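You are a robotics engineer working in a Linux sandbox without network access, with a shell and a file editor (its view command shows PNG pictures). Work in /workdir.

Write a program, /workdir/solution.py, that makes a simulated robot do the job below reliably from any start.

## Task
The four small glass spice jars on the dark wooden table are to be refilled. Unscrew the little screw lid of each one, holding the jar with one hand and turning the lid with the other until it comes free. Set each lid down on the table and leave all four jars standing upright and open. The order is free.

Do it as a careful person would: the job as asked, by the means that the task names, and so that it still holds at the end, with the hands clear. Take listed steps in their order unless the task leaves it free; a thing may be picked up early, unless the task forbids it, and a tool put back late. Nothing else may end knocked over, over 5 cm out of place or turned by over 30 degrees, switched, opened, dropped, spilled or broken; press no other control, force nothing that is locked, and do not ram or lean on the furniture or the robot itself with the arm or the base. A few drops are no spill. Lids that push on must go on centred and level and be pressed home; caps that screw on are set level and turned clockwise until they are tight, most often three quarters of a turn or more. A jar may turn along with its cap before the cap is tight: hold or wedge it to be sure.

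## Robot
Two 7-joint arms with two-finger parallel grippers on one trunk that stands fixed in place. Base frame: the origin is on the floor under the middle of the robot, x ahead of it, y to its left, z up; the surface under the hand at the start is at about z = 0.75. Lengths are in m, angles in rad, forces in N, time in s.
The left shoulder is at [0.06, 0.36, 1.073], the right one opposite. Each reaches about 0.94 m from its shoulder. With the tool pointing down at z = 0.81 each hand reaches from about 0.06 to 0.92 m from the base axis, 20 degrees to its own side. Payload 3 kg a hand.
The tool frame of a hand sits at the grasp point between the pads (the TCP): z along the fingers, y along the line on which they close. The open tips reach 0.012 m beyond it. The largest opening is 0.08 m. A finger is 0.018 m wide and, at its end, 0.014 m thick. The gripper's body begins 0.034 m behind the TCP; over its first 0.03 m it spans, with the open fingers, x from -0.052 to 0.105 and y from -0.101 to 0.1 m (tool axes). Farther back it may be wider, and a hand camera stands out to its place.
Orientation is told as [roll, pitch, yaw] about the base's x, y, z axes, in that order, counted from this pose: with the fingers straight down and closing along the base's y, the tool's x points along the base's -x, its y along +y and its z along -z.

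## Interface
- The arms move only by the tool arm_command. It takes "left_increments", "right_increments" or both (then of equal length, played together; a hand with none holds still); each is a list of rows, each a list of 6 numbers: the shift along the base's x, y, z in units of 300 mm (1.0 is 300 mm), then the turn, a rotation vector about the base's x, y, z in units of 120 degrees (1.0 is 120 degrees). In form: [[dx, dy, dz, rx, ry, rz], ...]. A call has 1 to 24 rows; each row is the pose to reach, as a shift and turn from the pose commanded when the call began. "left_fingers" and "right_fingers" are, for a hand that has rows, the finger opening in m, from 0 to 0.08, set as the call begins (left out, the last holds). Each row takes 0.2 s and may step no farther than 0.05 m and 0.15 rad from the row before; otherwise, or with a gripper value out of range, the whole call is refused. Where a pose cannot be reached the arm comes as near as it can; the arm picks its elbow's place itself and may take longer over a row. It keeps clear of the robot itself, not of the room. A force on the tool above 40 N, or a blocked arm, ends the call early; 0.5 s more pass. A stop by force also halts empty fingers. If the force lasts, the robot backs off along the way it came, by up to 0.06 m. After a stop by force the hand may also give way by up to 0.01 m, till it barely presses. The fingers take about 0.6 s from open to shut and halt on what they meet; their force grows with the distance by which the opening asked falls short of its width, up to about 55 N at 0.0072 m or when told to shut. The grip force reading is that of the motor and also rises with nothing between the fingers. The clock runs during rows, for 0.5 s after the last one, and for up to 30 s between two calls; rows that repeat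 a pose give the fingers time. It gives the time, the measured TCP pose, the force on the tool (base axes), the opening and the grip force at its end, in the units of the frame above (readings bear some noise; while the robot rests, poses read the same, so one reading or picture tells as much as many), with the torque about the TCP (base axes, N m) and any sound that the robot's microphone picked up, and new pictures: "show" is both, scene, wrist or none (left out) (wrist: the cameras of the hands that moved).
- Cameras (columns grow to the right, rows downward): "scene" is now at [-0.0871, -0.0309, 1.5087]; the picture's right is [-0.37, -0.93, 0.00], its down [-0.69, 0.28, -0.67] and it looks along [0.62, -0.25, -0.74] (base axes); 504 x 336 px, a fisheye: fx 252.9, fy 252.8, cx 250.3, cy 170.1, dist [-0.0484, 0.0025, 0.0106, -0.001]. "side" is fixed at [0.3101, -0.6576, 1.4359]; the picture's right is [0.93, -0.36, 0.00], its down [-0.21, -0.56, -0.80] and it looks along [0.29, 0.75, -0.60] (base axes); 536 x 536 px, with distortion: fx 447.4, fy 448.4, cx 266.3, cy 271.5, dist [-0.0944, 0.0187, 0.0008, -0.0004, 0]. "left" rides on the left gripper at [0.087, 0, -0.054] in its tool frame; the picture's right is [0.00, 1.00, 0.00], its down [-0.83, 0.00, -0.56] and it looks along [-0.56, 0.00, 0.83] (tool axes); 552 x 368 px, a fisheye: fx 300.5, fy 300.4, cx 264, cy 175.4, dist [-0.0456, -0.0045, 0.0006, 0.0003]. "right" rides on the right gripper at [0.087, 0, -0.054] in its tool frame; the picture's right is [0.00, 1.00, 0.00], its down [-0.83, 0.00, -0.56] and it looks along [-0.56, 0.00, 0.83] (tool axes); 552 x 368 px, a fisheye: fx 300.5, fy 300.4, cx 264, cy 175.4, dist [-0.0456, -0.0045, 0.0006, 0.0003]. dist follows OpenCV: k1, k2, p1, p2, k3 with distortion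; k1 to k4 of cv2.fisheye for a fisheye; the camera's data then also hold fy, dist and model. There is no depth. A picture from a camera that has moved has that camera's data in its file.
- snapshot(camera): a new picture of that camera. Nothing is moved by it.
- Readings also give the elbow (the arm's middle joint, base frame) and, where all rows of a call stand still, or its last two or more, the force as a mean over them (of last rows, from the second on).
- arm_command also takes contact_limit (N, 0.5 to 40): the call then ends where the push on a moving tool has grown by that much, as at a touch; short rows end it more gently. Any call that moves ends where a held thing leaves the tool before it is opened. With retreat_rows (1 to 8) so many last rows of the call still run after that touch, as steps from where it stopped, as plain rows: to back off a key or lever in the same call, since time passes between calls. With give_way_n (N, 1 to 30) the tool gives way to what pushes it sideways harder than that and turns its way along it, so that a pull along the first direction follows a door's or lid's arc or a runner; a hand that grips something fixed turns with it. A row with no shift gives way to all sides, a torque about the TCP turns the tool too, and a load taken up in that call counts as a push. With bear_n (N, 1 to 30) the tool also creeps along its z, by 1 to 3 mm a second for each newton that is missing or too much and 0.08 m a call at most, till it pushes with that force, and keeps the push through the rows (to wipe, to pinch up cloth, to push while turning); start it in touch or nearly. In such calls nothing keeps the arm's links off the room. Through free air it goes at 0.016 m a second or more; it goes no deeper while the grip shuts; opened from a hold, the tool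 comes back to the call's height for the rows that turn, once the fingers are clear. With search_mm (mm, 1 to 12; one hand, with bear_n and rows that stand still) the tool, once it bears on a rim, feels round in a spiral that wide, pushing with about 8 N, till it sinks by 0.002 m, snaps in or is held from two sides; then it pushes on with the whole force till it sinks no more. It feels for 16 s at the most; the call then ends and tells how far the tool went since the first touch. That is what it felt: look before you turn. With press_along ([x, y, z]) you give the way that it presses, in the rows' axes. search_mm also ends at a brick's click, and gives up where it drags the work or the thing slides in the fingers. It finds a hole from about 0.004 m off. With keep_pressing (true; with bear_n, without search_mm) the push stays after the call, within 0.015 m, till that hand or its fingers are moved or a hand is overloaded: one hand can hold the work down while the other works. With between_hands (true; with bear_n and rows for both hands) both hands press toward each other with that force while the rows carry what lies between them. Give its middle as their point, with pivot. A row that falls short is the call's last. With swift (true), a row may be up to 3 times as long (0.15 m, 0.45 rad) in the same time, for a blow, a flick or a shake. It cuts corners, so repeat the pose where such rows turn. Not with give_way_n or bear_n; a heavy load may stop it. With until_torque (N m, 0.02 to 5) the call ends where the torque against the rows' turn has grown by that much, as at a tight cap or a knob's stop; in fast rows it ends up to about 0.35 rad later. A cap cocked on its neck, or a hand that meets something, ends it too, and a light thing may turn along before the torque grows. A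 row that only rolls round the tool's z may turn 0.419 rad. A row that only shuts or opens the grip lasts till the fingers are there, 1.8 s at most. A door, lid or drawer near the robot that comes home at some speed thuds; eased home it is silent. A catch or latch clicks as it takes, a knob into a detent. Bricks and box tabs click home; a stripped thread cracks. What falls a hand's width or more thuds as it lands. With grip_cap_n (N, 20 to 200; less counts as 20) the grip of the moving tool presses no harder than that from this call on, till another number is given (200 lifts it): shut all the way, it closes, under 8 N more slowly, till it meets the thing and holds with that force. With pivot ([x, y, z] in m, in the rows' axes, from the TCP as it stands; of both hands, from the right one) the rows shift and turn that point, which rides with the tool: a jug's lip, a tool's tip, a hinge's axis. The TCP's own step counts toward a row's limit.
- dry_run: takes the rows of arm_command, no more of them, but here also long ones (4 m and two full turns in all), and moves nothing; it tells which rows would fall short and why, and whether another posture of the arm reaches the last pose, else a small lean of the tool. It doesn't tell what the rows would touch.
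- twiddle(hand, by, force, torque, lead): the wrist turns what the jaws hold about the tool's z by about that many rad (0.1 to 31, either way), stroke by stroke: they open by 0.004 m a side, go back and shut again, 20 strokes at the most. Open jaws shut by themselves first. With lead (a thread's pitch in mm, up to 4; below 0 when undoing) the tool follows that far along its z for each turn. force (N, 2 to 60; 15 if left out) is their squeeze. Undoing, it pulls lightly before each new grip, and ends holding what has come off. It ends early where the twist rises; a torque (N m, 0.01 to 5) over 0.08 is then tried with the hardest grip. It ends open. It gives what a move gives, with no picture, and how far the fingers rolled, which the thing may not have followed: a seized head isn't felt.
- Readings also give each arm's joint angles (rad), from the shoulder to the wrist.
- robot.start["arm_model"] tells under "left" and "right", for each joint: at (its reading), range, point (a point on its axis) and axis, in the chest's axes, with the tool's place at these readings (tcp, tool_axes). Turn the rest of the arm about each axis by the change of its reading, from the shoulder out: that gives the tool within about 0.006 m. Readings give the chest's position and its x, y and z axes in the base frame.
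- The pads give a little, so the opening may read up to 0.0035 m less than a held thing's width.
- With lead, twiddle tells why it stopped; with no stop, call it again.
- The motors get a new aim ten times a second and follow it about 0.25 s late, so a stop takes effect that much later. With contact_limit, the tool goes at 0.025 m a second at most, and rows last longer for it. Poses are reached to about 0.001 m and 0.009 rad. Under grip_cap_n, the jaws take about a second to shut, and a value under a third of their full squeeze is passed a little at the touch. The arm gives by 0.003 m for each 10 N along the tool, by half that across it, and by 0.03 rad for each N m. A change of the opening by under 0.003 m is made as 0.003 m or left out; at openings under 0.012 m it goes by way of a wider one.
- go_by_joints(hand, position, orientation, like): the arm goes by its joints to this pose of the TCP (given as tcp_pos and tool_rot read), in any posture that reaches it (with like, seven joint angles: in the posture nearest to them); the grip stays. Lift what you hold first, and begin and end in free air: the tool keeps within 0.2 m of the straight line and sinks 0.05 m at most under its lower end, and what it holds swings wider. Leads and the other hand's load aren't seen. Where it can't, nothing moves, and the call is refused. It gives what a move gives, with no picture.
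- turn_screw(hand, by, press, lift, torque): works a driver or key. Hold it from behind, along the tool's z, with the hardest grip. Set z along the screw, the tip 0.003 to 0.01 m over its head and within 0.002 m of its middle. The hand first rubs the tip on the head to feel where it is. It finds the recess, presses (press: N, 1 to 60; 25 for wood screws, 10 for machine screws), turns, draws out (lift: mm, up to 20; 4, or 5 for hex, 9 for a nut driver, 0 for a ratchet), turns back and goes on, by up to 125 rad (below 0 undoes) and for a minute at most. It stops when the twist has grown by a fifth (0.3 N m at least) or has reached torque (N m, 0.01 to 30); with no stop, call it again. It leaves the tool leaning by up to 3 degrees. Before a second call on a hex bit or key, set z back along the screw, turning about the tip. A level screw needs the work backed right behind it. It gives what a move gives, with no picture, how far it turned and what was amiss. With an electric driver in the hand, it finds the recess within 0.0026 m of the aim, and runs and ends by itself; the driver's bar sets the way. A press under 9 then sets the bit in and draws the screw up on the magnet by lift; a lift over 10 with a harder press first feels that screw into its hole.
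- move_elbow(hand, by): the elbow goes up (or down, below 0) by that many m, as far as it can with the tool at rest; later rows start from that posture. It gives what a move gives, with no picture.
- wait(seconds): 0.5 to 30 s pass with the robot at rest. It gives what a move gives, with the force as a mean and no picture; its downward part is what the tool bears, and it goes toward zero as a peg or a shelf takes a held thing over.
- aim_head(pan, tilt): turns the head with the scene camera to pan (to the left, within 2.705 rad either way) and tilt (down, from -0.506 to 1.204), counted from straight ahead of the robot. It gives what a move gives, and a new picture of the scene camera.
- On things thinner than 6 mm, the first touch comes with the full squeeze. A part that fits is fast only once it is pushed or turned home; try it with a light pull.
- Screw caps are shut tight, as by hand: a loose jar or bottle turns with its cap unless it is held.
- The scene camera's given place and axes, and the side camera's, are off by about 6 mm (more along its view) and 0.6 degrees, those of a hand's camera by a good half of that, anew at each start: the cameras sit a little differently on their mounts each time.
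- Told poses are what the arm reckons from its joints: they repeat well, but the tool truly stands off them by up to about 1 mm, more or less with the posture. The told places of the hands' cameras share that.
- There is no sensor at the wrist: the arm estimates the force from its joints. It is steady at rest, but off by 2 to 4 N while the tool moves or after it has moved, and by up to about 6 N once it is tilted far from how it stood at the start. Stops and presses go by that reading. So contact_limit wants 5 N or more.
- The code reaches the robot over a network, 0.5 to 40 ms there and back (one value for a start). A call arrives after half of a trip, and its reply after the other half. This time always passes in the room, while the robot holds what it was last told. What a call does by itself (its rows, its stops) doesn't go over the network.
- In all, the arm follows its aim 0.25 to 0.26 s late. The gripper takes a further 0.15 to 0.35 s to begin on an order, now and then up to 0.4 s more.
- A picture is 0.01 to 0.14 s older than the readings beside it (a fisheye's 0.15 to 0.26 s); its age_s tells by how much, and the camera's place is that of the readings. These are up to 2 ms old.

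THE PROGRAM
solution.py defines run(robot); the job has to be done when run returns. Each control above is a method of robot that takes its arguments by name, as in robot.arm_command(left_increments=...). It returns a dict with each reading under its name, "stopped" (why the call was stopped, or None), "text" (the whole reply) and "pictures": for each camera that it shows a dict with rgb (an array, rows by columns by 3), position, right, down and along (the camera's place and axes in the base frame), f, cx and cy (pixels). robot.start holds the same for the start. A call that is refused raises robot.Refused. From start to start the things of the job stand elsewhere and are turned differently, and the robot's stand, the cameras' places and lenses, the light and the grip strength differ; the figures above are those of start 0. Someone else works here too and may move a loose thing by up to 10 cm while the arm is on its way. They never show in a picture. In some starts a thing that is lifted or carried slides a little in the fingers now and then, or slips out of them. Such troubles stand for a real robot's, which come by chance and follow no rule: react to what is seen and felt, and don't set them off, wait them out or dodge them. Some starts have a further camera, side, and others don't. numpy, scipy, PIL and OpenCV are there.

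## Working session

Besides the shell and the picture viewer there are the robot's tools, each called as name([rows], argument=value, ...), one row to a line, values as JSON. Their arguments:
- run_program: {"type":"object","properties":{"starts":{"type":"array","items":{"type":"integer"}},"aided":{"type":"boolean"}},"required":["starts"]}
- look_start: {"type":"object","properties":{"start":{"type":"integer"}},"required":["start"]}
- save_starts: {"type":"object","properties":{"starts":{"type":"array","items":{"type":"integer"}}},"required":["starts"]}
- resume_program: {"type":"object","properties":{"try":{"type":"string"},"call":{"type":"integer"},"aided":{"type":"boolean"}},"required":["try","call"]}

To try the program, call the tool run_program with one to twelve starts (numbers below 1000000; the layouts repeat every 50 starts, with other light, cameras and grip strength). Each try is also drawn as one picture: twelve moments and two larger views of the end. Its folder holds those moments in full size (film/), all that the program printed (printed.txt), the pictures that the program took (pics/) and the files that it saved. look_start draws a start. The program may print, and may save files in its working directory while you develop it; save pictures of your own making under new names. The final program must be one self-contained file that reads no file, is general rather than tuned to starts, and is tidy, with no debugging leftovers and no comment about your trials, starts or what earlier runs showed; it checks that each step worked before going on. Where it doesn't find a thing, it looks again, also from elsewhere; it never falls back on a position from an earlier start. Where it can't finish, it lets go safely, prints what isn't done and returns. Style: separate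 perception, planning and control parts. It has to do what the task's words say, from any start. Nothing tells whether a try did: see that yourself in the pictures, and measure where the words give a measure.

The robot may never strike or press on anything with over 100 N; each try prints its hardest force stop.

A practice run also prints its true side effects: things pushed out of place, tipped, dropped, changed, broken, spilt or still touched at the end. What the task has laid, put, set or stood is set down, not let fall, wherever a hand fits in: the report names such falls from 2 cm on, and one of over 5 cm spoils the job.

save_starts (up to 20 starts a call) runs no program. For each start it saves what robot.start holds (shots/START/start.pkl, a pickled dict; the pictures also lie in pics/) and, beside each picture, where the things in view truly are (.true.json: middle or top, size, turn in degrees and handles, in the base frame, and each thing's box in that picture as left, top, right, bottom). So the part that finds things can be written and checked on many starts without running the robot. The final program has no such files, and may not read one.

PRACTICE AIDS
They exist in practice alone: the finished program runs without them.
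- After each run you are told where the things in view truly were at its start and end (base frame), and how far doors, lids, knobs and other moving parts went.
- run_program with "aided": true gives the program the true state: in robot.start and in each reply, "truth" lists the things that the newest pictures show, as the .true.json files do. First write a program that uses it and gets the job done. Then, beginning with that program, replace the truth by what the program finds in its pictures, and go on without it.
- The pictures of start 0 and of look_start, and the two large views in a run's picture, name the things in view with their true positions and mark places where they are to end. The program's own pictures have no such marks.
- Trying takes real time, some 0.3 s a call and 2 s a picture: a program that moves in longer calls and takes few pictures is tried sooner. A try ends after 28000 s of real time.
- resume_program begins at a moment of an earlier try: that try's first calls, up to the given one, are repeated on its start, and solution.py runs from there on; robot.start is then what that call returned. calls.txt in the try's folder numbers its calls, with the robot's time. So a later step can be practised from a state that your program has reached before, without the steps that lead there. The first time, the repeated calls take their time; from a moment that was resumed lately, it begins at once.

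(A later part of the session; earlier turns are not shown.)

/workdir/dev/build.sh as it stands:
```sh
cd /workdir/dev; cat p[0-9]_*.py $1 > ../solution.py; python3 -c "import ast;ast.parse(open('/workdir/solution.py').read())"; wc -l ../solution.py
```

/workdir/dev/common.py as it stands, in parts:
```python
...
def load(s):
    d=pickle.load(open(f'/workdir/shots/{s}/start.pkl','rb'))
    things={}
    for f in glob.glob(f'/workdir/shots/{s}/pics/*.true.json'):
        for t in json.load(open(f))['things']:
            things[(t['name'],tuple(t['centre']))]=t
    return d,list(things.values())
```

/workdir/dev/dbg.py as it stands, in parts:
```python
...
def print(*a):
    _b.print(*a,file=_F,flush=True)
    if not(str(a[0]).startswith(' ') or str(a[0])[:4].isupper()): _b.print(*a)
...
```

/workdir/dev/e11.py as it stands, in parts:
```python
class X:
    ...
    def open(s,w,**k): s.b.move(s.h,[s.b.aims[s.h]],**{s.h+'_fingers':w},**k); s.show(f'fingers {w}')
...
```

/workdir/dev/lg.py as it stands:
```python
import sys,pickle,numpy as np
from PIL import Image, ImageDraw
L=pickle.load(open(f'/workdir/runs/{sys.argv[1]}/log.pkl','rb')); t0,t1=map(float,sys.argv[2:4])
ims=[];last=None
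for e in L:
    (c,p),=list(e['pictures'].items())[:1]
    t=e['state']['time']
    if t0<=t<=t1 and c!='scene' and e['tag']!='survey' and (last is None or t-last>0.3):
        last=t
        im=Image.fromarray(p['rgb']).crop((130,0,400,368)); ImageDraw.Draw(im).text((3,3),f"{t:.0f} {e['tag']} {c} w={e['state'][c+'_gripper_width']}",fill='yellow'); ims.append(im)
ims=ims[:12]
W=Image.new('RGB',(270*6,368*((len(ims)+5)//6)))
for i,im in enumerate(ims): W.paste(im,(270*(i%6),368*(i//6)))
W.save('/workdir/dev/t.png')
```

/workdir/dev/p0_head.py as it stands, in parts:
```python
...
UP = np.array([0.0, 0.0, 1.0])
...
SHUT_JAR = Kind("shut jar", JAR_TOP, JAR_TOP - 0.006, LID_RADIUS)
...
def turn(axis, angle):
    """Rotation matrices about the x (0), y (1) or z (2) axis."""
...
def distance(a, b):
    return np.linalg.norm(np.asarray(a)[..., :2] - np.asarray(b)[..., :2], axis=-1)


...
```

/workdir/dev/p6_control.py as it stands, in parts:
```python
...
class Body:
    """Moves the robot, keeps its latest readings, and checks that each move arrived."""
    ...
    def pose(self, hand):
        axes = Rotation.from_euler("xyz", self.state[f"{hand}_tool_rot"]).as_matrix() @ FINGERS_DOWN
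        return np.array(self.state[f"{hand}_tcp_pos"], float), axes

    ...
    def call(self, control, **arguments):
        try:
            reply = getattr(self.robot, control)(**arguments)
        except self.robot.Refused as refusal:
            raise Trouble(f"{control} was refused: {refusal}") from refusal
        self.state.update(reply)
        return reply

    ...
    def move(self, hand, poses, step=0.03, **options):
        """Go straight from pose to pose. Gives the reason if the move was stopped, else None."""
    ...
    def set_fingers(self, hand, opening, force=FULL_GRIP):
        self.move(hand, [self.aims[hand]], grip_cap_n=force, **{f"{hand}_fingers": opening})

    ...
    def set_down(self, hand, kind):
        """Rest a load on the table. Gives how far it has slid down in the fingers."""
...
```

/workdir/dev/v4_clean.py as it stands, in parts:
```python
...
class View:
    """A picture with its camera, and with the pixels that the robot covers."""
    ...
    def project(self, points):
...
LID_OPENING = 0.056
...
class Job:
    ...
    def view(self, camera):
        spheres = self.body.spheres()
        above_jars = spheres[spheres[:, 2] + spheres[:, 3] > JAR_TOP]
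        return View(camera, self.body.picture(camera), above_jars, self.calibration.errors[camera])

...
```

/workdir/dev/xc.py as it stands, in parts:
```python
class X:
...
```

resume_program(try="065_start745", call=286, aided=true)

```text
start 745: the program ran to its end; ended at 452 s after 35 calls; force stops 0; side effects: spice jar was pushed out of place; spice jar was pushed out of place; spice jar is still touched; spice jar/cap is still touched; picture: runs/068_start745/film.png
truly, at the start (base frame, m): spice jar middle [0.41, 0.162, 0.8], turned -117.0 degrees; spice jar middle [0.672, -0.194, 0.8], turned 68.0 degrees; spice jar middle [0.691, -0.121, 0.8], turned 84.0 degrees; spice jar middle [0.8, 0.016, 0.8], turned -130.0 degrees; lid middle [0.672, -0.194, 0.844], turned 68.0 degrees; lid middle [0.691, -0.121, 0.844], turned 84.0 degrees; lid middle [0.41, 0.162, 0.844], turned -117.0 degrees; pumpkin middle [0.54, 0.445, 0.837], turned -89.0 degrees; lid middle [0.8, 0.016, 0.844], turned -130.0 degrees; walnut middle [0.896, -0.133, 0.771], turned -179.0 degrees; quince middle [0.888, 0.207, 0.795], turned -172.0 degrees; walnut middle [0.952, -0.148, 0.771], turned -170.0 degrees; walnut middle [0.932, -0.103, 0.771], turned 29.0 degrees; quince middle [0.885, 0.303, 0.797], turned -156.0 degrees
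truly, at the end (base frame, m): spice jar middle [0.41, 0.161, 0.8], turned -118.0 degrees; spice jar middle [0.671, -0.194, 0.8], turned 68.0 degrees; spice jar middle [0.597, -0.12, 0.802], turned 86.0 degrees; spice jar middle [0.6, 0.001, 0.8], turned -130.0 degrees; lid middle [0.593, -0.118, 0.852], turned 46.0 degrees; lid middle [0.537, -0.079, 0.759], turned 69.0 degrees; lid middle [0.6, 0.001, 0.844], turned -130.0 degrees; walnut middle [0.896, -0.133, 0.771], turned -179.0 degrees; lid middle [0.62, 0.182, 0.759], turned -157.0 degrees; walnut middle [0.895, -0.05, 0.772], turned -97.0 degrees; walnut middle [0.909, -0.179, 0.771], turned 30.0 degrees; walnut middle [0.932, -0.103, 0.771], turned 29.0 degrees; walnut middle [0.915, -0.008, 0.771], turned -77.0 degrees; walnut middle [0.937, -0.053, 0.771], turned -170.0 degrees; walnut middle [0.952, -0.148, 0.771], turned -170.0 degrees; walnut crate middle [0.958, -0.069, 0.785], turned -89.0 degrees
, -0.1199, 0.8514] F [0.9, -1.8, -0.1] T [0.03, 0.04, 0.17] w 0.0391 [([0.6, -0.122, 0.8], 0, 85.0), ([0.596, -0.12, 0.85], 0, 44.0)]
v 8       [0.5952, -0.12, 0.8541] F [2.9, -0.7, -8.2] T [-0.01, -0.23, 0.19] w 0.0391 [([0.6, -0.122, 0.803], 1, 85.0), ([0.596, -0.12, 0.852], 1, 44.0)]
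v -8      [0.5956, -0.1206, 0.8544] F [2.4, -0.7, -7.1] T [0.25, 0.46, -0.2] w 0.0391 [([0.6, -0.122, 0.803], 1, 86.0), ([0.595, -0.12, 0.852], 1, 45.0)]
v 16      [0.5966, -0.1198, 0.8567] F [1.7, -1.9, -3.3] T [-0.61, -1.11, 0.19] w 0.0391 [([0.601, -0.122, 0.804], 1, 85.0), ([0.597, -0.12, 0.854], 1, 45.0)]
v -16     [0.5958, -0.1212, 0.8541] F [4.0, 0.8, -9.3] T [-0.15, 0.06, -1.04] w 0.0384 [([0.6, -0.121, 0.801], 1, 86.0), ([0.594, -0.119, 0.851], 1, 45.0)]
v 0       [0.5962, -0.1205, 0.8552] F [3.2, -2.5, -5.2] T [-0.14, -0.21, -0.03] w 0.0381 [([0.599, -0.121, 0.802], 0, 86.0), ([0.595, -0.12, 0.851], 0, 45.0)]
u 8       [0.595, -0.1206, 0.8548] F [1.7, -4.0, -4.1] T [-1.11, 0.29, 0.01] w 0.0381 [([0.602, -0.119, 0.801], 5, 86.0), ([0.593, -0.119, 0.85], 5, 45.0)]
u -8      [0.5974, -0.1195, 0.8555] F [5.6, -2.1, -8.0] T [1.1, 0.02, 0.35] w 0.0381 [([0.597, -0.123, 0.802], 5, 86.0), ([0.595, -0.118, 0.851], 5, 45.0)]
u 16      [0.5933, -0.1211, 0.8554] F [-3.7, -3.8, -2.9] T [-0.75, 0.36, -0.08] w 0.0387 [([0.604, -0.117, 0.802], 10, 86.0), ([0.592, -0.119, 0.851], 10, 45.0)]
u -16     [0.5978, -0.1194, 0.8567] F [6.8, -0.5, -1.6] T [0.74, -0.24, 0.49] w 0.0381 [([0.591, -0.126, 0.802], 11, 86.0), ([0.594, -0.118, 0.852], 12, 45.0)]
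u 0       [0.5961, -0.1207, 0.8564] F [2.4, -3.0, -3.4] T [-0.62, 0.05, -1.05] w 0.0381 [([0.595, -0.12, 0.801], 4, 86.0), ([0.593, -0.119, 0.851], 4, 45.0)]
push 4    [0.5985, -0.1209, 0.8565] F [-3.2, -1.8, 1.0] T [-0.86, 0.18, -0.47] w 0.0381 [([0.598, -0.12, 0.801], 3, 86.0), ([0.595, -0.119, 0.852], 3, 45.0)]
push 8    [0.6004, -0.1207, 0.8568] F [-7.0, 2.6, -1.3] T [0.04, -0.14, -0.88] w 0.0378 [([0.599, -0.12, 0.801], 3, 86.0), ([0.597, -0.119, 0.852], 3, 46.0)]
push -4   [0.5948, -0.1208, 0.8569] F [5.4, -4.5, -1.2] T [-0.23, -0.33, -0.5] w 0.0378 [([0.595, -0.12, 0.801], 2, 86.0), ([0.591, -0.119, 0.852], 2, 45.0)]
push -8   [0.5926, -0.1204, 0.8565] F [10.8, -7.5, -1.9] T [-0.23, -0.29, -0.53] w 0.0378 [([0.593, -0.12, 0.801], 1, 86.0), ([0.589, -0.118, 0.851], 1, 45.0)]
push 0    [0.5966, -0.1207, 0.8572] F [0.8, -3.7, -0.3] T [-0.18, -0.14, -0.51] w 0.0378 [([0.597, -0.12, 0.802], 2, 86.0), ([0.593, -0.118, 0.852], 2, 46.0)]
```

```bash
cd /workdir/dev; cat > e13.py <<'EOF'

def run(robot):
    b=Body(robot); h='right'; o='left'
    def show(tag):
        r=b.call("snapshot",camera=o); st=b.state
        p=b.pose(h)[0]
        tr=[(t['centre'],t['tilt'],t.get('turn',t.get('yaw'))) for t in (r.get('truth') or []) if t['name'] in('spice jar','lid') and distance(t['centre'],p)<0.04]
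        rel=(np.round(1000*np.subtract(tr[1][0],tr[0][0])).tolist(),tr[1][2]-tr[0][2]) if len(tr)==2 else tr
        print(f"{tag:9s}",np.round(p,4).tolist(),'F',st[h+'_force'],'Tz',st[h+'_ft_torque'][2],'w',st[h+'_gripper_width'],rel)
    show('start')
    p,a=b.aims[h]
    b.open(h,LID_OPENING)
    p=np.array([0.5955,-0.1202,0.852])
    def go(dz,d,tag): r=b.move(h,[(p+dz/1000*UP,turn(2,np.radians(d))@a)],0.002); show(tag+(' STOP' if r else ''))
    go(0,40,'mid'); b.set_fingers(h,0.0); show('grip')
    go(0,20,'cw'); go(0,5,'cw'); go(0,40,'back')
    go(-6,40,'press'); go(-10,40,'press'); go(-10,60,'press ccw'); go(-10,20,'press cw'); go(0,40,'back')
    b.open(h,LID_OPENING); go(0,40,'mid'); b.set_fingers(h,0.0)
    go(14,40,'pull')
    for k in range(4):
        go(14,55,'pull ccw'); go(14,25,'pull cw')
EOF
sh build.sh e13.py
```

```text
1696 ../solution.py
```

resume_program(try="065_start745", call=286, aided=true)

```text
start 745: the program ran to its end; ended at 463 s after 44 calls; force stops 0; side effects: spice jar was pushed out of place; spice jar was pushed out of place; spice jar is still touched; spice jar/cap is still touched; picture: runs/069_start745/film.png
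truly, at the start (base frame, m): spice jar middle [0.41, 0.162, 0.8], turned -117.0 degrees; spice jar middle [0.672, -0.194, 0.8], turned 68.0 degrees; spice jar middle [0.691, -0.121, 0.8], turned 84.0 degrees; spice jar middle [0.8, 0.016, 0.8], turned -130.0 degrees; lid middle [0.672, -0.194, 0.844], turned 68.0 degrees; lid middle [0.691, -0.121, 0.844], turned 84.0 degrees; lid middle [0.41, 0.162, 0.844], turned -117.0 degrees; pumpkin middle [0.54, 0.445, 0.837], turned -89.0 degrees; lid middle [0.8, 0.016, 0.844], turned -130.0 degrees; walnut middle [0.896, -0.133, 0.771], turned -179.0 degrees; quince middle [0.888, 0.207, 0.795], turned -172.0 degrees; walnut middle [0.952, -0.148, 0.771], turned -170.0 degrees; walnut middle [0.932, -0.103, 0.771], turned 29.0 degrees; quince middle [0.885, 0.303, 0.797], turned -156.0 degrees
truly, at the end (base frame, m): spice jar middle [0.41, 0.161, 0.8], turned -118.0 degrees; spice jar middle [0.671, -0.194, 0.8], turned 68.0 degrees; spice jar middle [0.597, -0.123, 0.805], turned 98.0 degrees; spice jar middle [0.6, 0.001, 0.8], turned -130.0 degrees; lid middle [0.594, -0.121, 0.855], turned 57.0 degrees; lid middle [0.537, -0.079, 0.759], turned 69.0 degrees; lid middle [0.6, 0.001, 0.844], turned -130.0 degrees; walnut middle [0.896, -0.133, 0.771], turned -179.0 degrees; walnut middle [0.895, -0.05, 0.772], turned -97.0 degrees; lid middle [0.62, 0.182, 0.759], turned -157.0 degrees; walnut middle [0.909, -0.179, 0.771], turned 30.0 degrees; walnut middle [0.932, -0.103, 0.771], turned 29.0 degrees; walnut middle [0.915, -0.008, 0.771], turned -77.0 degrees; walnut middle [0.937, -0.053, 0.771], turned -170.0 degrees; walnut middle [0.952, -0.148, 0.771], turned -170.0 degrees; walnut crate middle [0.958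, -0.069, 0.785], turned -89.0 degrees
start     [0.5994, -0.1222, 0.8502] F [1.3, -0.6, -0.8] Tz 0.11 w 0.0391 ([-4.0, 2.0, 50.0], -41.0)
mid       [0.5954, -0.1198, 0.8516] F [0.7, -0.1, -1.1] Tz 0.05 w 0.0561 ([-4.0, 2.0, 50.0], -41.0)
grip      [0.5954, -0.1199, 0.8518] F [1.9, -0.5, -0.5] Tz -0.01 w 0.0391 ([-4.0, 1.0, 50.0], -41.0)
cw        [0.5957, -0.12, 0.8521] F [0.5, -0.9, -1.6] Tz 1.1 w 0.0387 ([-4.0, 2.0, 50.0], -40.0)
cw        [0.5951, -0.1195, 0.852] F [1.4, 2.5, -0.1] Tz 1.16 w 0.0387 ([-5.0, 2.0, 50.0], -41.0)
back      [0.5971, -0.1198, 0.8525] F [2.6, 3.4, -1.8] Tz -0.81 w 0.0387 ([-4.0, 1.0, 50.0], -40.0)
press     [0.5973, -0.1195, 0.8524] F [0.8, -0.1, 11.1] Tz -0.49 w 0.0387 ([-4.0, 1.0, 50.0], -40.0)
press     [0.5977, -0.1192, 0.8516] F [-1.8, -1.7, 21.9] Tz 0.47 w 0.0387 ([-4.0, 2.0, 50.0], -41.0)
press ccw [0.5989, -0.1183, 0.8499] F [6.6, 4.4, 6.9] Tz -0.66 w 0.0391 ([-5.0, 0.0, 50.0], -41.0)
press cw  [0.5984, -0.1208, 0.8469] F [2.1, -0.1, 6.6] Tz -0.19 w 0.0381 ([-5.0, 2.0, 50.0], -41.0)
back      [0.5961, -0.1204, 0.8495] F [1.9, 0.3, -6.9] Tz -0.87 w 0.0384 ([-5.0, 1.0, 50.0], -41.0)
mid       [0.5961, -0.1204, 0.8492] F [-0.5, 0.8, -0.6] Tz 0.11 w 0.0564 ([-4.0, 1.0, 50.0], -41.0)
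pull      [0.5954, -0.1223, 0.8581] F [6.5, -1.4, -20.3] Tz -0.39 w 0.0387 ([-5.0, 1.0, 50.0], -41.0)
pull ccw  [0.5956, -0.1221, 0.859] F [5.6, -0.3, -19.2] Tz -0.87 w 0.0391 ([-5.0, 1.0, 50.0], -41.0)
pull cw   [0.5945, -0.1224, 0.8594] F [4.0, -4.4, -16.6] Tz 1.14 w 0.0387 ([-4.0, 1.0, 50.0], -41.0)
pull ccw  [0.5946, -0.1212, 0.8612] F [-2.0, -2.6, -14.5] Tz -0.94 w 0.0391 ([-5.0, 1.0, 50.0], -40.0)
pull cw   [0.5959, -0.1217, 0.8617] F [4.7, -5.4, -16.1] Tz 1.27 w 0.0384 ([-4.0, 2.0, 50.0], -41.0)
pull ccw  [0.5953, -0.1209, 0.8622] F [0.6, -1.8, -14.3] Tz -0.85 w 0.0384 ([-4.0, 1.0, 50.0], -40.0)
pull cw   [0.5957, -0.1213, 0.8622] F [3.8, -4.9, -15.0] Tz 0.98 w 0.0384 ([-4.0, 2.0, 50.0], -41.0)
pull ccw  [0.5956, -0.1206, 0.863] F [-0.4, -1.1, -10.7] Tz -0.61 w 0.0384 ([-4.0, 1.0, 50.0], -40.0)
pull cw   [0.5954, -0.1214, 0.8631] F [3.8, -5.0, -10.8] Tz 1.1 w 0.0384 ([-3.0, 2.0, 50.0], -41.0)
```

```bash
cd /workdir; cat > dev/strokes.py <<'EOF'
import glob,re,numpy as np
R=[]
for f in sorted(glob.glob('runs/*/trace.txt')):
    L=[l for l in open(f) if ' unscrew arm' in l or ' lid_lifts arm' in l]
    P=[]
    for l in L:
        m=re.search(r't=([\d.]+) (\w+) arm (\w) p=(\[.*?\]) F=(\[.*?\]) Tz=([-\d.]+) w=([\d.]+) oF=(\[.*?\])',l)
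        if m: P.append((float(m[1]),m[2],np.array(eval(m[4])),np.array(eval(m[5])),float(m[6]),float(m[7]),np.array(eval(m[8]))))
    for a,b in zip(P,P[1:]):
        if b[1]=='unscrew' and 2.2<b[0]-a[0]<4 and a[5]<0.045 and b[5]<0.045:
            d=((b[3]-b[6])-(a[3]-a[6]))/2
            R.append((np.linalg.norm(d[:2]),b[4]-a[4],1000*np.linalg.norm((b[2]-a[2])[:2]),1000*(b[5]-a[5]),f.split('/')[1],b[0]))
print(len(R))
for k in range(3):
    print('by',k)
    for r in sorted(R,key=lambda r:-abs(r[k]))[:22]: print('  ',np.round(r[:4],2),r[4:])
EOF
python3 dev/strokes.py; python3 dev/lg.py 065_start745 830 900
```

```text
1328
by 0
   [ 29.77  -0.18   9.85 -39.1 ] ('065_start745', 756.4)
   [ 2.483e+01 -1.000e-02  8.620e+00 -3.410e+01] ('065_start745', 826.5)
   [ 18.83  -0.11   9.1  -15.5 ] ('065_start745', 883.8)
   [17.56 -0.69  7.18 -3.  ] ('065_start745', 445.1)
   [14.48 -0.77  4.66 -1.6 ] ('065_start745', 434.0)
   [11.15  0.02  6.69 -0.3 ] ('065_start745', 550.8)
   [10.74 -1.21  3.36 -1.8 ] ('065_start745', 741.1)
   [ 9.21 -1.39  3.36  0.9 ] ('065_start745', 815.5)
   [ 8.   -0.08  3.49  0.  ] ('020_start313', 129.3)
   [ 7.85 -0.05  2.33 -0.3 ] ('011_start13', 133.3)
   [7.79 0.1  1.3  0.  ] ('065_start211', 266.8)
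   [ 7.66 -0.18  2.95  0.  ] ('065_start308', 358.8)
   [7.6  0.02 2.62 0.  ] ('020_start313', 140.5)
   [7.56 0.14 1.96 0.  ] ('020_start310', 395.8)
   [ 7.5  -0.03  0.81  0.  ] ('020_start305', 82.5)
   [7.4  0.02 3.36 0.  ] ('020_start313', 117.9)
   [7.4  0.03 1.65 0.  ] ('013_start120', 253.9)
   [7.4  0.09 1.4  0.  ] ('016_start211', 404.2)
   [7.3 0.3 1.3 0. ] ('016_start118', 173.5)
   [ 7.23 -0.16  1.43  0.  ] ('016_start231', 226.5)
   [7.18 0.22 1.84 0.  ] ('024_start335', 322.0)
   [7.15 0.17 2.04 0.  ] ('016_start211', 242.5)
by 1
   [ 9.21 -1.39  3.36  0.9 ] ('065_start745', 815.5)
   [10.74 -1.21  3.36 -1.8 ] ('065_start745', 741.1)
   [14.48 -0.77  4.66 -1.6 ] ('065_start745', 434.0)
   [17.56 -0.69  7.18 -3.  ] ('065_start745', 445.1)
   [ 5.69 -0.57  0.22  0.  ] ('014_start108', 428.6)
   [ 1.36 -0.52  0.45  0.  ] ('012_start101', 127.9)
   [ 1.21 -0.47  0.81  0.  ] ('020_start303', 381.2)
   [ 1.13 -0.45  0.76  0.  ] ('012_start101', 138.0)
   [ 7.07 -0.43  1.2   0.  ] ('024_start329', 196.1)
   [0.87 0.41 0.92 0.  ] ('020_start315', 356.6)
   [ 0.97 -0.4   0.36  0.  ] ('014_start108', 334.0)
   [ 0.49 -0.4   0.81  0.  ] ('065_start330', 524.0)
   [3.11 0.4  0.54 0.  ] ('012_start114', 472.6)
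   [ 4.39 -0.39  0.81  0.  ] ('017_start112', 526.2)
   [1.99 0.38 0.22 0.  ] ('024_start327', 167.8)
   [ 3.05 -0.37  0.5   0.  ] ('012_start122', 248.7)
   [ 3.97 -0.37  0.99  0.  ] ('016_start228', 314.1)
   [ 1.43 -0.37  0.58  0.  ] ('019_start45', 137.0)
   [ 4.11 -0.37  1.12  0.  ] ('040_start539', 514.8)
   [ 1.71 -0.36  0.81  0.  ] ('014_start108', 250.6)
   [1.57 0.36 0.5  0.  ] ('014_start134', 428.1)
   [2.48 0.36 1.   0.  ] ('016_start228', 221.5)
by 2
   [  1.67  -0.25  12.24 -38.7 ] ('065_start745', 500.4)
   [ 29.77  -0.18   9.85 -39.1 ] ('065_start745', 756.4)
   [ 18.83  -0.11   9.1  -15.5 ] ('065_start745', 883.8)
   [ 2.483e+01 -1.000e-02  8.620e+00 -3.410e+01] ('065_start745', 826.5)
   [17.56 -0.69  7.18 -3.  ] ('065_start745', 445.1)
   [11.15  0.02  6.69 -0.3 ] ('065_start745', 550.8)
   [14.48 -0.77  4.66 -1.6 ] ('065_start745', 434.0)
   [ 8.   -0.08  3.49  0.  ] ('020_start313', 129.3)
   [10.74 -1.21  3.36 -1.8 ] ('065_start745', 741.1)
   [ 9.21 -1.39  3.36  0.9 ] ('065_start745', 815.5)
   [7.4  0.02 3.36 0.  ] ('020_start313', 117.9)
   [ 3.17 -0.23  3.32  0.  ] ('065_start308', 263.1)
   [ 7.66 -0.18  2.95  0.  ] ('065_start308', 358.8)
   [4.22 0.05 2.75 0.  ] ('020_start308', 275.3)
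   [ 4.42 -0.28  2.68  0.  ] ('065_start308', 274.0)
   [7.6  0.02 2.62 0.  ] ('020_start313', 140.5)
   [ 4.31 -0.22  2.46  0.  ] ('065_start308', 251.4)
   [ 5.83 -0.19  2.44  0.  ] ('065_start308', 348.8)
   [6.22 0.19 2.42 0.  ] ('016_start226', 474.4)
   [ 5.13 -0.05  2.38  0.  ] ('065_start308', 368.9)
   [ 7.85 -0.05  2.33 -0.3 ] ('011_start13', 133.3)
   [6.69 0.19 2.31 0.  ] ('016_start211', 414.0)
```

View /workdir/dev/t.png

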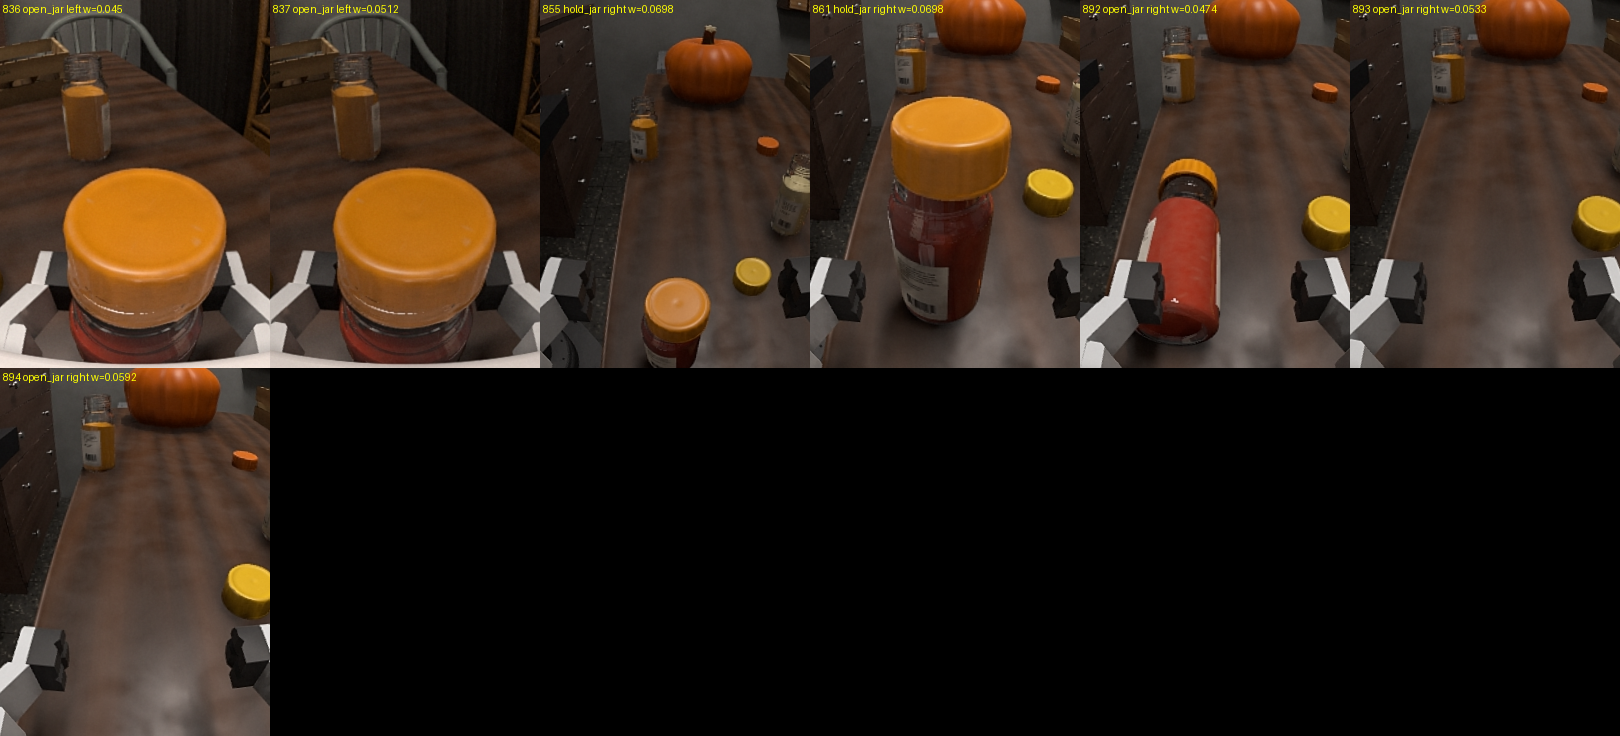

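```bash
cd /workdir/runs/065_start722; grep -n "t=9[0-9]\.\|t=1[0-2][0-9]\.\|FOOT\|TRANSFER" trace.txt | cut -c1-150 | head -50; awk '$2>95 && $2<125' calls.txt; grep -h "FOOT" ../065_*/trace.txt | grep -v "dz -\?[01]\." | head -60
```

```text
21:TRANSFER left shut jar lift 0.007 [0.668, 0.34] -> [0.44, 0.16] z-axis [-0.32, -0.12, -0.94]
31:FOOT [0.0, 0.0, 0.0]
32:ENDFOOT [0.0, 0.0, 0.0] dz 7.4
43:TRANSFER left shut jar lift 0.007 [0.744, 0.028] -> [0.64, 0.0] z-axis [0.0, 0.0, -1.0]
44:    t=90.6 transfer go_ l p=[0.7447, 0.0277, 1.0] F=[-0.5, -0.2, 1.4] Tz=-0.07 w=0.0556 oF=[-1.2, 1.8, -0.4] ow=0.0801  
45:    t=91.7 transfer arm l p=[0.7446, 0.0277, 0.9567] F=[-0.7, 0.3, 0.8] Tz=0.04 w=0.0556 oF=[-1.1, 1.6, -0.5] ow=0.0801  
47:    t=97.7 transfer arm l p=[0.743, 0.0275, 0.8468] F=[0.7, 0.7, 1.4] Tz=-0.01 w=0.0556 oF=[-1.1, 1.8, -0.6] ow=0.0801  
48:    t=99.7 transfer arm l p=[0.7431, 0.0276, 0.8468] F=[0.7, 0.9, 1.3] Tz=-0.02 w=0.0388 oF=[-1.2, 1.5, -0.7] ow=0.0801  
49:    t=100.6 carry arm l p=[0.7432, 0.0274, 0.8539] F=[-0.3, -1.0, -1.7] Tz=-0.13 w=0.0388 oF=[-1.0, 1.6, -0.5] ow=0.0801  
50:    t=103.5 carry arm l p=[0.6405, -0.0, 0.8545] F=[-0.4, -0.1, -0.9] Tz=-0.04 w=0.0388 oF=[-0.8, 2.3, -0.1] ow=0.0801  
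51:    t=104.5 carry arm l p=[0.6405, -0.0001, 0.8535] F=[-1.0, 0.3, 0.6] Tz=-0.05 w=0.0388 oF=[-0.9, 2.4, -0.3] ow=0.0801 stopped in row 2 (left hand
52:FOOT [-3.0, -18.0, 0.0]
53:    t=107.7 stand_up arm l p=[0.6401, -0.0002, 0.8576] F=[-1.7, -0.1, -0.7] Tz=-0.05 w=0.0388 oF=[-1.1, 2.4, 0.2] ow=0.0801  
54:    t=109.4 stand_up arm l p=[0.6402, -0.0003, 0.8531] F=[-0.4, 0.0, 0.8] Tz=-0.04 w=0.0388 oF=[-0.9, 2.1, 0.5] ow=0.0801 stopped in row 6 (left ha
55:FOOT [-3.0, -18.0, 0.0]
56:    t=113.0 stand_up arm l p=[0.6396, -0.0, 0.8568] F=[0.2, 0.8, -0.2] Tz=-0.14 w=0.0388 oF=[-0.8, 2.1, 0.6] ow=0.0801  
57:    t=114.6 stand_up arm l p=[0.6397, -0.0004, 0.8523] F=[-1.2, -0.6, 0.9] Tz=-0.05 w=0.0388 oF=[-1.0, 2.0, 0.8] ow=0.0801 stopped in row 6 (left h
58:FOOT [-3.0, -18.0, 0.0]
59:    t=118.2 stand_up arm l p=[0.64, -0.0004, 0.8569] F=[0.3, -0.7, -1.4] Tz=-0.11 w=0.0388 oF=[-1.1, 2.5, 1.2] ow=0.0801  
60:    t=119.8 stand_up arm l p=[0.6397, 0.0002, 0.8507] F=[0.2, -0.2, 1.3] Tz=-0.07 w=0.0388 oF=[-0.9, 2.6, 1.3] ow=0.0801 stopped in row 5 (left han
61:FOOT [-3.0, -15.0, 0.0]
62:    t=123.0 stand_up arm l p=[0.6403, -0.0002, 0.8545] F=[-0.9, -0.4, -0.9] Tz=-0.03 w=0.0388 oF=[-1.0, 2.9, 1.5] ow=0.0801  
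63:    t=124.8 stand_up arm l p=[0.6398, -0.0006, 0.8477] F=[-0.7, -1.1, 1.6] Tz=-0.02 w=0.0388 oF=[-1.2, 2.4, 1.9] ow=0.0801 stopped in row 6 (left h
64:ENDFOOT [-3.0, -12.0, 0.0] dz 0.7
65:    t=126.0 transfer arm l p=[0.6397, 0.0005, 0.8477] F=[-0.2, -0.9, 0.5] Tz=0.0 w=0.0449 oF=[-1.3, 2.5, 1.9] ow=0.0801  
66:    t=126.9 transfer arm l p=[0.6396, 0.0004, 0.8477] F=[-0.3, -0.9, 0.5] Tz=-0.01 w=0.0508 oF=[-1.4, 2.4, 2.0] ow=0.0801  
68:    t=128.1 transfer arm l p=[0.6396, 0.0004, 0.8477] F=[-0.4, -1.0, 0.5] Tz=0.0 w=0.0558 oF=[-1.1, 2.7, 2.0] ow=0.0801  
78:TRANSFER left shut jar lift 0.007 [0.638, 0.22] -> [0.64, -0.12] z-axis [0.0, 0.0, -1.0]
93:ENDFOOT [0.0, 0.0, 0.0] dz -0.2
300:TRANSFER left open jar lift 0.007 [0.642, -0.122] -> [0.689, 0.333] z-axis [0.0, 0.0, -1.0]
318:ENDFOOT [0.0, 0.0, 0.0] dz -0.1
72 97.7 s arm_command
73 99.7 s arm_command
74 99.7 s snapshot
75 99.7 s snapshot
76 100.6 s arm_command
77 103.5 s arm_command
78 104.5 s arm_command
79 104.5 s snapshot
80 107.7 s arm_command
81 109.4 s arm_command
82 109.4 s snapshot
83 113.0 s arm_command
84 114.6 s arm_command
85 114.6 s snapshot
86 118.2 s arm_command
87 119.8 s arm_command
88 119.8 s snapshot
89 123.0 s arm_command
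90 124.8 s arm_command
91 124.8 s snapshot
FOOT [-3.0, 0.0, 0.0]
ENDFOOT [-3.0, 0.0, 0.0] dz 2.8
FOOT [6.0, -9.0, 0.0]
FOOT [-0.0, -6.0, 0.0]
ENDFOOT [-0.0, -6.0, 0.0] dz 7.3
FOOT [-12.0, -18.0, 0.0]
FOOT [-15.0, -9.0, 0.0]
FOOT [-12.0, 3.0, 0.0]
FOOT [-3.0, 0.0, 0.0]
ENDFOOT [-3.0, 0.0, 0.0] dz 5.7
FOOT [-0.0, 15.0, 0.0]
FOOT [-0.0, 3.0, 0.0]
ENDFOOT [-0.0, 3.0, 0.0] dz 8.4
FOOT [-21.0, 3.0, 0.0]
FOOT [-3.0, -0.0, 0.0]
ENDFOOT [-3.0, -0.0, 0.0] dz 7.7
FOOT [12.0, -6.0, 0.0]
FOOT [0.0, 0.0, 0.0]
ENDFOOT [0.0, 0.0, 0.0] dz 6.5
FOOT [-19.0, -0.0, 0.0]
FOOT [-4.0, -0.0, 0.0]
ENDFOOT [-4.0, -0.0, 0.0] dz 11.2
FOOT [15.0, 6.0, 0.0]
FOOT [-3.0, 3.0, 0.0]
ENDFOOT [-3.0, 3.0, 0.0] dz 7.7
FOOT [0.0, 0.0, 0.0]
ENDFOOT [0.0, 0.0, 0.0] dz 4.6
FOOT [-3.0, 0.0, 0.0]
ENDFOOT [-3.0, 0.0, 0.0] dz 7.7
FOOT [0.0, 0.0, 0.0]
ENDFOOT [0.0, 0.0, 0.0] dz 4.3
FOOT [0.0, 0.0, 0.0]
ENDFOOT [0.0, 0.0, 0.0] dz 7.4
FOOT [-3.0, -18.0, 0.0]
FOOT [-3.0, -18.0, 0.0]
FOOT [-3.0, -18.0, 0.0]
FOOT [-3.0, -15.0, 0.0]
```

```bash
cd /workdir/dev; cat xc.py > e14.py; cat >> e14.py <<'EOF'

def run(robot):
    x=X(robot); b,h=x.b,x.h
    def go(d,tag): b.move(h,[(x.p+np.array(d)/1000,x.a)],0.004); x.show(tag)
    go([0,0,-3],'press'); go([-1.5,-9,-3],'half'); go([-3,-18,-3],'shift'); go([-3,-18,4],'lift'); go([0,0,4],'back')
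    b.set_down(h,SHUT_JAR); x.show('down')
EOF
sh build.sh e14.py; cd ..; python3 dev/lg.py 065_start722 99 128
```

```text
1700 ../solution.py
```

resume_program(try="065_start722", call=79, aided=true)

```text
start 722: the program ran to its end; ended at 112 s after 13 calls; force stops 0; side effects: spice jar was pushed out of place; spice jar was pushed out of place; spice jar/cap is still touched; picture: runs/070_start722/film.png
truly, at the start (base frame, m): spice jar middle [0.429, 0.051, 0.8], turned -121.0 degrees; spice jar middle [0.507, 0.004, 0.8], turned -79.0 degrees; spice jar middle [0.668, 0.338, 0.8], turned 110.0 degrees; spice jar middle [0.743, 0.027, 0.8], turned -44.0 degrees; lid middle [0.507, 0.004, 0.844], turned -79.0 degrees; lid middle [0.668, 0.338, 0.844], turned 110.0 degrees; pumpkin middle [0.497, 0.414, 0.837], turned -91.0 degrees; lid middle [0.429, 0.051, 0.844], turned -121.0 degrees; lid middle [0.743, 0.027, 0.844], turned -44.0 degrees; walnut middle [0.835, -0.094, 0.772], turned -99.0 degrees; walnut middle [0.844, -0.223, 0.771], turned 28.0 degrees; quince middle [0.84, 0.354, 0.797], turned -56.0 degrees; walnut middle [0.87, -0.147, 0.771], turned 27.0 degrees; quince middle [0.842, 0.451, 0.797], turned 116.0 degrees; quince middle [0.837, 0.26, 0.797], turned -158.0 degrees; walnut middle [0.857, -0.053, 0.771], turned -79.0 degrees
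truly, at the end (base frame, m): spice jar middle [0.429, 0.051, 0.8], turned -121.0 degrees; spice jar middle [0.507, 0.004, 0.8], turned -79.0 degrees; spice jar middle [0.638, 0.219, 0.8], turned 110.0 degrees; spice jar middle [0.658, 0.001, 0.802], turned -43.0 degrees; lid middle [0.642, -0.001, 0.844], turned -43.0 degrees; lid middle [0.507, 0.004, 0.844], turned -79.0 degrees; lid middle [0.429, 0.051, 0.844], turned -121.0 degrees; lid middle [0.638, 0.219, 0.844], turned 110.0 degrees; walnut middle [0.835, -0.094, 0.772], turned -99.0 degrees; walnut middle [0.857, -0.053, 0.771], turned -79.0 degrees; quince middle [0.837, 0.164, 0.795], turned -174.0 degrees; walnut middle [0.877, -0.097, 0.771], turned -172.0 degrees; walnut middle [0.832, -0.176, 0.771], turned 179.0 degrees; walnut middle [0.901, -0.009, 0.772], turned 67.0 degrees; walnut middle [0.87, -0.147, 0.771], turned 27.0 degrees; walnut crate middle [0.897, -0.114, 0.785], turned -91.0 degrees
left axes [[-1.0, 0.0, -0.0], [0.0, 1.0, 0.0], [0.0, 0.0, -1.0]] None
start          hand [0.6406, -0.0001, 0.8535] F [-1.1, 0.2, 0.5] T [-0.05, -0.02, -0.04] w 0.0388 jar [([0.657, 0.001, 0.802], 19, -43.0)]
press          hand [0.6401, -0.0004, 0.8534] F [-1.3, 1.1, 6.2] T [-0.01, -0.03, -0.05] w 0.0388 jar [([0.657, 0.001, 0.802], 20, -43.0)]
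half           hand [0.6399, -0.0079, 0.853] F [0.4, 3.1, 5.6] T [0.08, 0.16, 0.04] w 0.0388 jar [([0.657, -0.006, 0.802], 20, -43.0)]
shift          hand [0.6376, -0.0169, 0.8531] F [-1.5, 3.3, 4.8] T [0.21, -0.05, -0.03] w 0.0388 jar [([0.655, -0.015, 0.802], 21, -43.0)]
lift           hand [0.6367, -0.0174, 0.8569] F [0.1, 0.8, -1.4] T [-0.08, 0.07, -0.12] w 0.0388 jar [([0.654, -0.016, 0.806], 21, -43.0)]
back           hand [0.6404, 0.0001, 0.8577] F [-0.7, -0.4, -1.8] T [-0.04, -0.09, 0.0] w 0.0388 jar [([0.658, 0.001, 0.807], 21, -43.0)]
down           hand [0.6405, -0.0004, 0.8529] F [-1.6, 0.2, 1.5] T [-0.06, -0.12, -0.1] w 0.0388 jar [([0.658, 0.001, 0.802], 21, -43.0)]
```

View /workdir/dev/t.png

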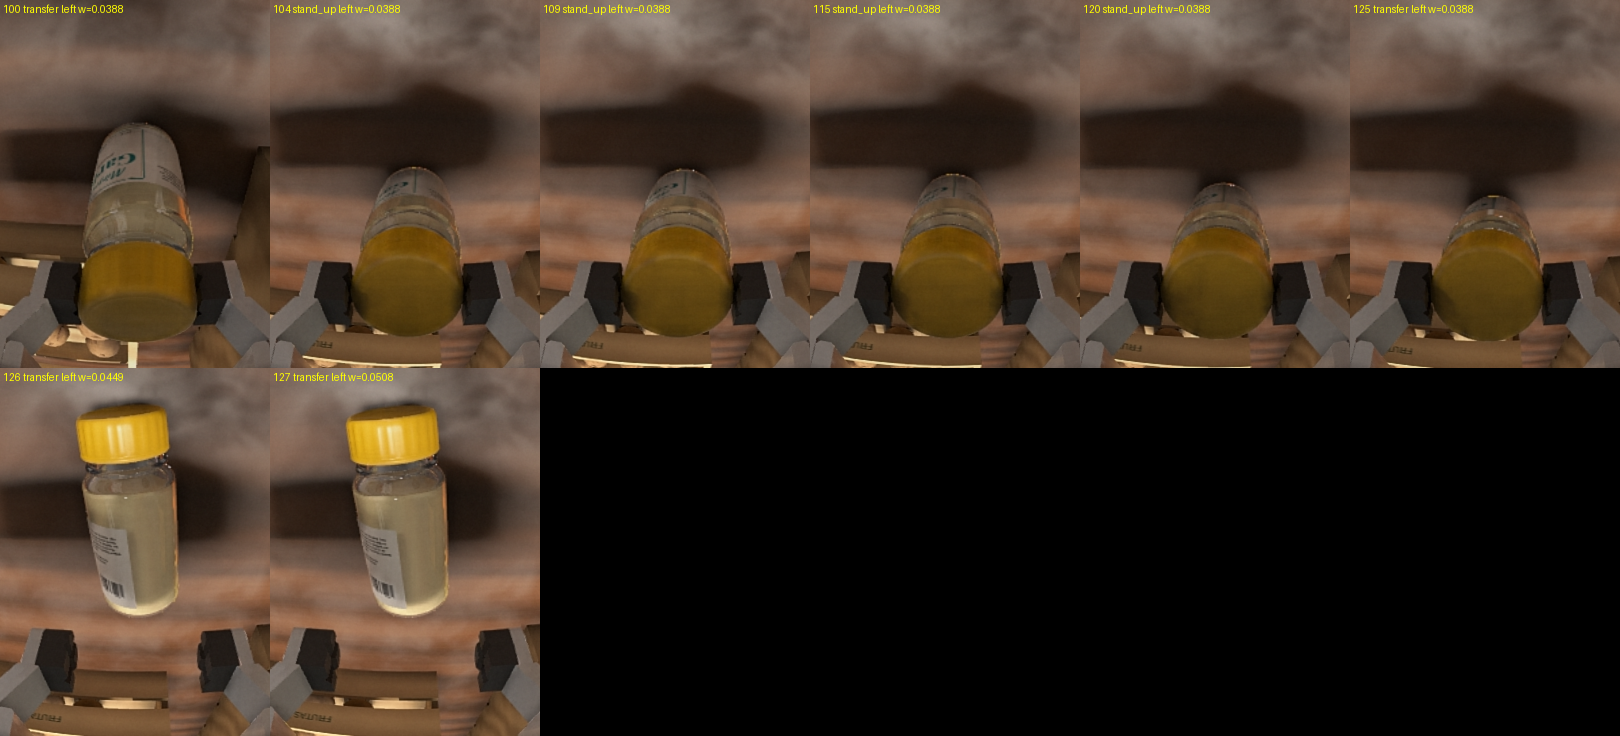

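```bash
cd /workdir; cat > dev/t_slide.py <<'EOF'
import glob,pickle,re,sys,numpy as np,cv2
sys.path.insert(0,'/workdir/dev')
import v4_clean as S
for f in sorted(glob.glob('runs/065_*/log.pkl')):
    L=pickle.load(open(f,'rb')); ref=None
    for e in L:
        (c,p),=list(e['pictures'].items())[:1]
        if c=='scene': continue
        st=e['state']; w=st[c+'_gripper_width']
        if e['tag']=='carry': ref=e; continue
        if ref is not None and e['tag'] in('transfer','stand_up') and w<0.042:
            a=S.View(c,ref['pictures'][c],np.empty((0,4))); b=S.View(c,p,np.empty((0,4)))
            g=np.array(ref['state'][c+'_tcp_pos'])
            column,row=np.rint(a.project(g)).astype(int)
            first, second = (cv2.GaussianBlur(np.log(view.rgb + 8.0), (0, 0), 1.0) for view in (a,b))
            m = cv2.matchTemplate(second[row - 95:row + 40, column - 70:column + 70], first[row - 85:row + 30, column - 40:column + 40], cv2.TM_CCOEFF_NORMED)
            i,j=np.unravel_index(m.argmax(),m.shape)
            print(f.split('/')[1],round(st['time']),'w',w,'dz %.1f'%(1000*(st[c+'_tcp_pos'][2]-g[2])),'way %.0f'%(1000*S.distance(g,st[c+'_tcp_pos'])),'shift',(int(i-10),int(j-30)),'max %.2f zero %.2f'%(m.max(),m[10,30]))
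            ref=None
EOF
python3 dev/t_slide.py | sort -k6 -n
```

```text
065_start117 88 w 0.039 dz -0.3 way 476 shift (0, 1) max 0.83 zero 0.82
065_start539 92 w 0.0391 dz -0.3 way 131 shift (0, -1) max 0.98 zero 0.98
065_start722 629 w 0.0332 dz -0.3 way 457 shift (1, -1) max 0.49 zero 0.48
065_start308 629 w 0.0325 dz -0.2 way 86 shift (0, 0) max 0.88 zero 0.88
065_start314 631 w 0.0332 dz -0.2 way 144 shift (0, 0) max 0.48 zero 0.48
065_start322 143 w 0.0386 dz -0.2 way 105 shift (0, -1) max 0.99 zero 0.99
065_start338 473 w 0.0332 dz -0.2 way 82 shift (0, -1) max 0.83 zero 0.83
065_start534 127 w 0.0389 dz -0.2 way 416 shift (0, 0) max 0.98 zero 0.98
065_start539 542 w 0.033 dz -0.2 way 116 shift (0, 0) max 0.79 zero 0.79
065_start745 951 w 0.0329 dz -0.2 way 193 shift (0, 0) max 0.86 zero 0.86
065_start117 135 w 0.039 dz -0.1 way 191 shift (0, 0) max 0.97 zero 0.97
065_start117 616 w 0.0323 dz -0.1 way 480 shift (0, -3) max 0.70 zero 0.69
065_start308 570 w 0.0323 dz -0.1 way 181 shift (0, 0) max 0.61 zero 0.61
065_start338 61 w 0.0391 dz -0.1 way 82 shift (0, 1) max 0.98 zero 0.98
065_start534 626 w 0.0323 dz -0.1 way 209 shift (0, -1) max 0.79 zero 0.77
065_start717 121 w 0.0391 dz -0.1 way 408 shift (0, 1) max 0.86 zero 0.86
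065_start717 553 w 0.0322 dz -0.1 way 410 shift (0, -1) max 0.49 zero 0.49
065_start745 601 w 0.0397 dz -0.1 way 105 shift (1, 0) max 0.98 zero 0.97
065_start314 595 w 0.0332 dz 0.0 way 178 shift (-1, -1) max 0.38 zero 0.35
065_start314 67 w 0.0391 dz 0.0 way 142 shift (-1, 2) max 0.94 zero 0.94
065_start322 622 w 0.0334 dz 0.0 way 86 shift (0, 0) max 0.91 zero 0.91
065_start322 99 w 0.0391 dz 0.0 way 290 shift (0, -1) max 0.95 zero 0.95
065_start534 170 w 0.0389 dz 0.0 way 330 shift (0, 2) max 0.96 zero 0.96
065_start534 745 w 0.033 dz 0.0 way 270 shift (-1, 0) max 0.37 zero 0.37
065_start539 513 w 0.0325 dz 0.0 way 146 shift (0, 1) max 0.71 zero 0.69
065_start539 61 w 0.0391 dz 0.0 way 116 shift (0, 1) max 0.99 zero 0.99
065_start717 73 w 0.039 dz 0.0 way 234 shift (1, -3) max 0.87 zero 0.86
065_start211 108 w 0.039 dz 0.1 way 165 shift (0, 0) max 0.97 zero 0.97
065_start314 104 w 0.0391 dz 0.1 way 176 shift (0, 0) max 0.98 zero 0.98
065_start322 552 w 0.0322 dz 0.1 way 110 shift (0, 0) max 0.69 zero 0.69
065_start330 145 w 0.0391 dz 0.1 way 108 shift (0, 0) max 0.93 zero 0.93
065_start330 582 w 0.0333 dz 0.1 way 179 shift (-1, 1) max 0.50 zero 0.45
065_start330 80 w 0.039 dz 0.1 way 371 shift (0, 2) max 0.94 zero 0.94
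065_start717 589 w 0.0322 dz 0.1 way 235 shift (-10, 3) max 0.20 zero 0.12
065_start745 100 w 0.0387 dz 0.1 way 90 shift (0, 0) max 0.97 zero 0.97
065_start211 572 w 0.0324 dz 0.2 way 234 shift (0, 0) max 0.68 zero 0.68
065_start308 70 w 0.0391 dz 0.2 way 171 shift (0, -1) max 0.98 zero 0.97
065_start314 135 w 0.0391 dz 0.2 way 124 shift (0, 0) max 0.97 zero 0.97
065_start330 625 w 0.0329 dz 0.2 way 369 shift (-7, -3) max 0.44 zero 0.33
065_start308 112 w 0.0391 dz 0.3 way 221 shift (0, -1) max 0.97 zero 0.97
065_start534 80 w 0.0386 dz 0.3 way 272 shift (-1, -4) max 0.85 zero 0.84
065_start722 192 w 0.0391 dz 0.3 way 340 shift (0, 1) max 0.96 zero 0.96
065_start745 66 w 0.0391 dz 0.3 way 202 shift (0, 0) max 0.95 zero 0.95
065_start117 568 w 0.0323 dz 2.8 way 192 shift (-6, -1) max 0.61 zero 0.36
065_start534 706 w 0.0323 dz 4.3 way 91 shift (-9, 0) max 0.68 zero 0.33
065_start534 581 w 0.0323 dz 5.0 way 120 shift (-10, 0) max 0.68 zero 0.33
065_start722 104 w 0.0388 dz 6.7 way 106 shift (-10, 3) max 0.75 zero 0.45
065_start722 61 w 0.0386 dz 7.2 way 123 shift (-10, 1) max 0.91 zero 0.53
065_start314 546 w 0.0325 dz 7.3 way 123 shift (-4, -4) max 0.50 zero 0.39
065_start211 523 w 0.033 dz 7.4 way 105 shift (-1, 14) max 0.43 zero 0.35
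065_start330 111 w 0.0386 dz 7.4 way 124 shift (-3, -3) max 0.80 zero 0.75
065_start308 530 w 0.0331 dz 7.5 way 124 shift (-10, 7) max 0.56 zero 0.27
065_start308 596 w 0.0325 dz 7.5 way 89 shift (-10, -4) max 0.30 zero 0.16
065_start322 587 w 0.0338 dz 7.5 way 223 shift (-9, 5) max 0.50 zero 0.20
065_start211 66 w 0.0387 dz 8.0 way 146 shift (-10, -4) max 0.74 zero 0.36
065_start534 667 w 0.0323 dz 8.0 way 335 shift (10, 13) max 0.37 zero 0.20
065_start330 570 w 0.0333 dz 80.0 way 132 shift (-7, -30) max -0.19 zero -0.41
```

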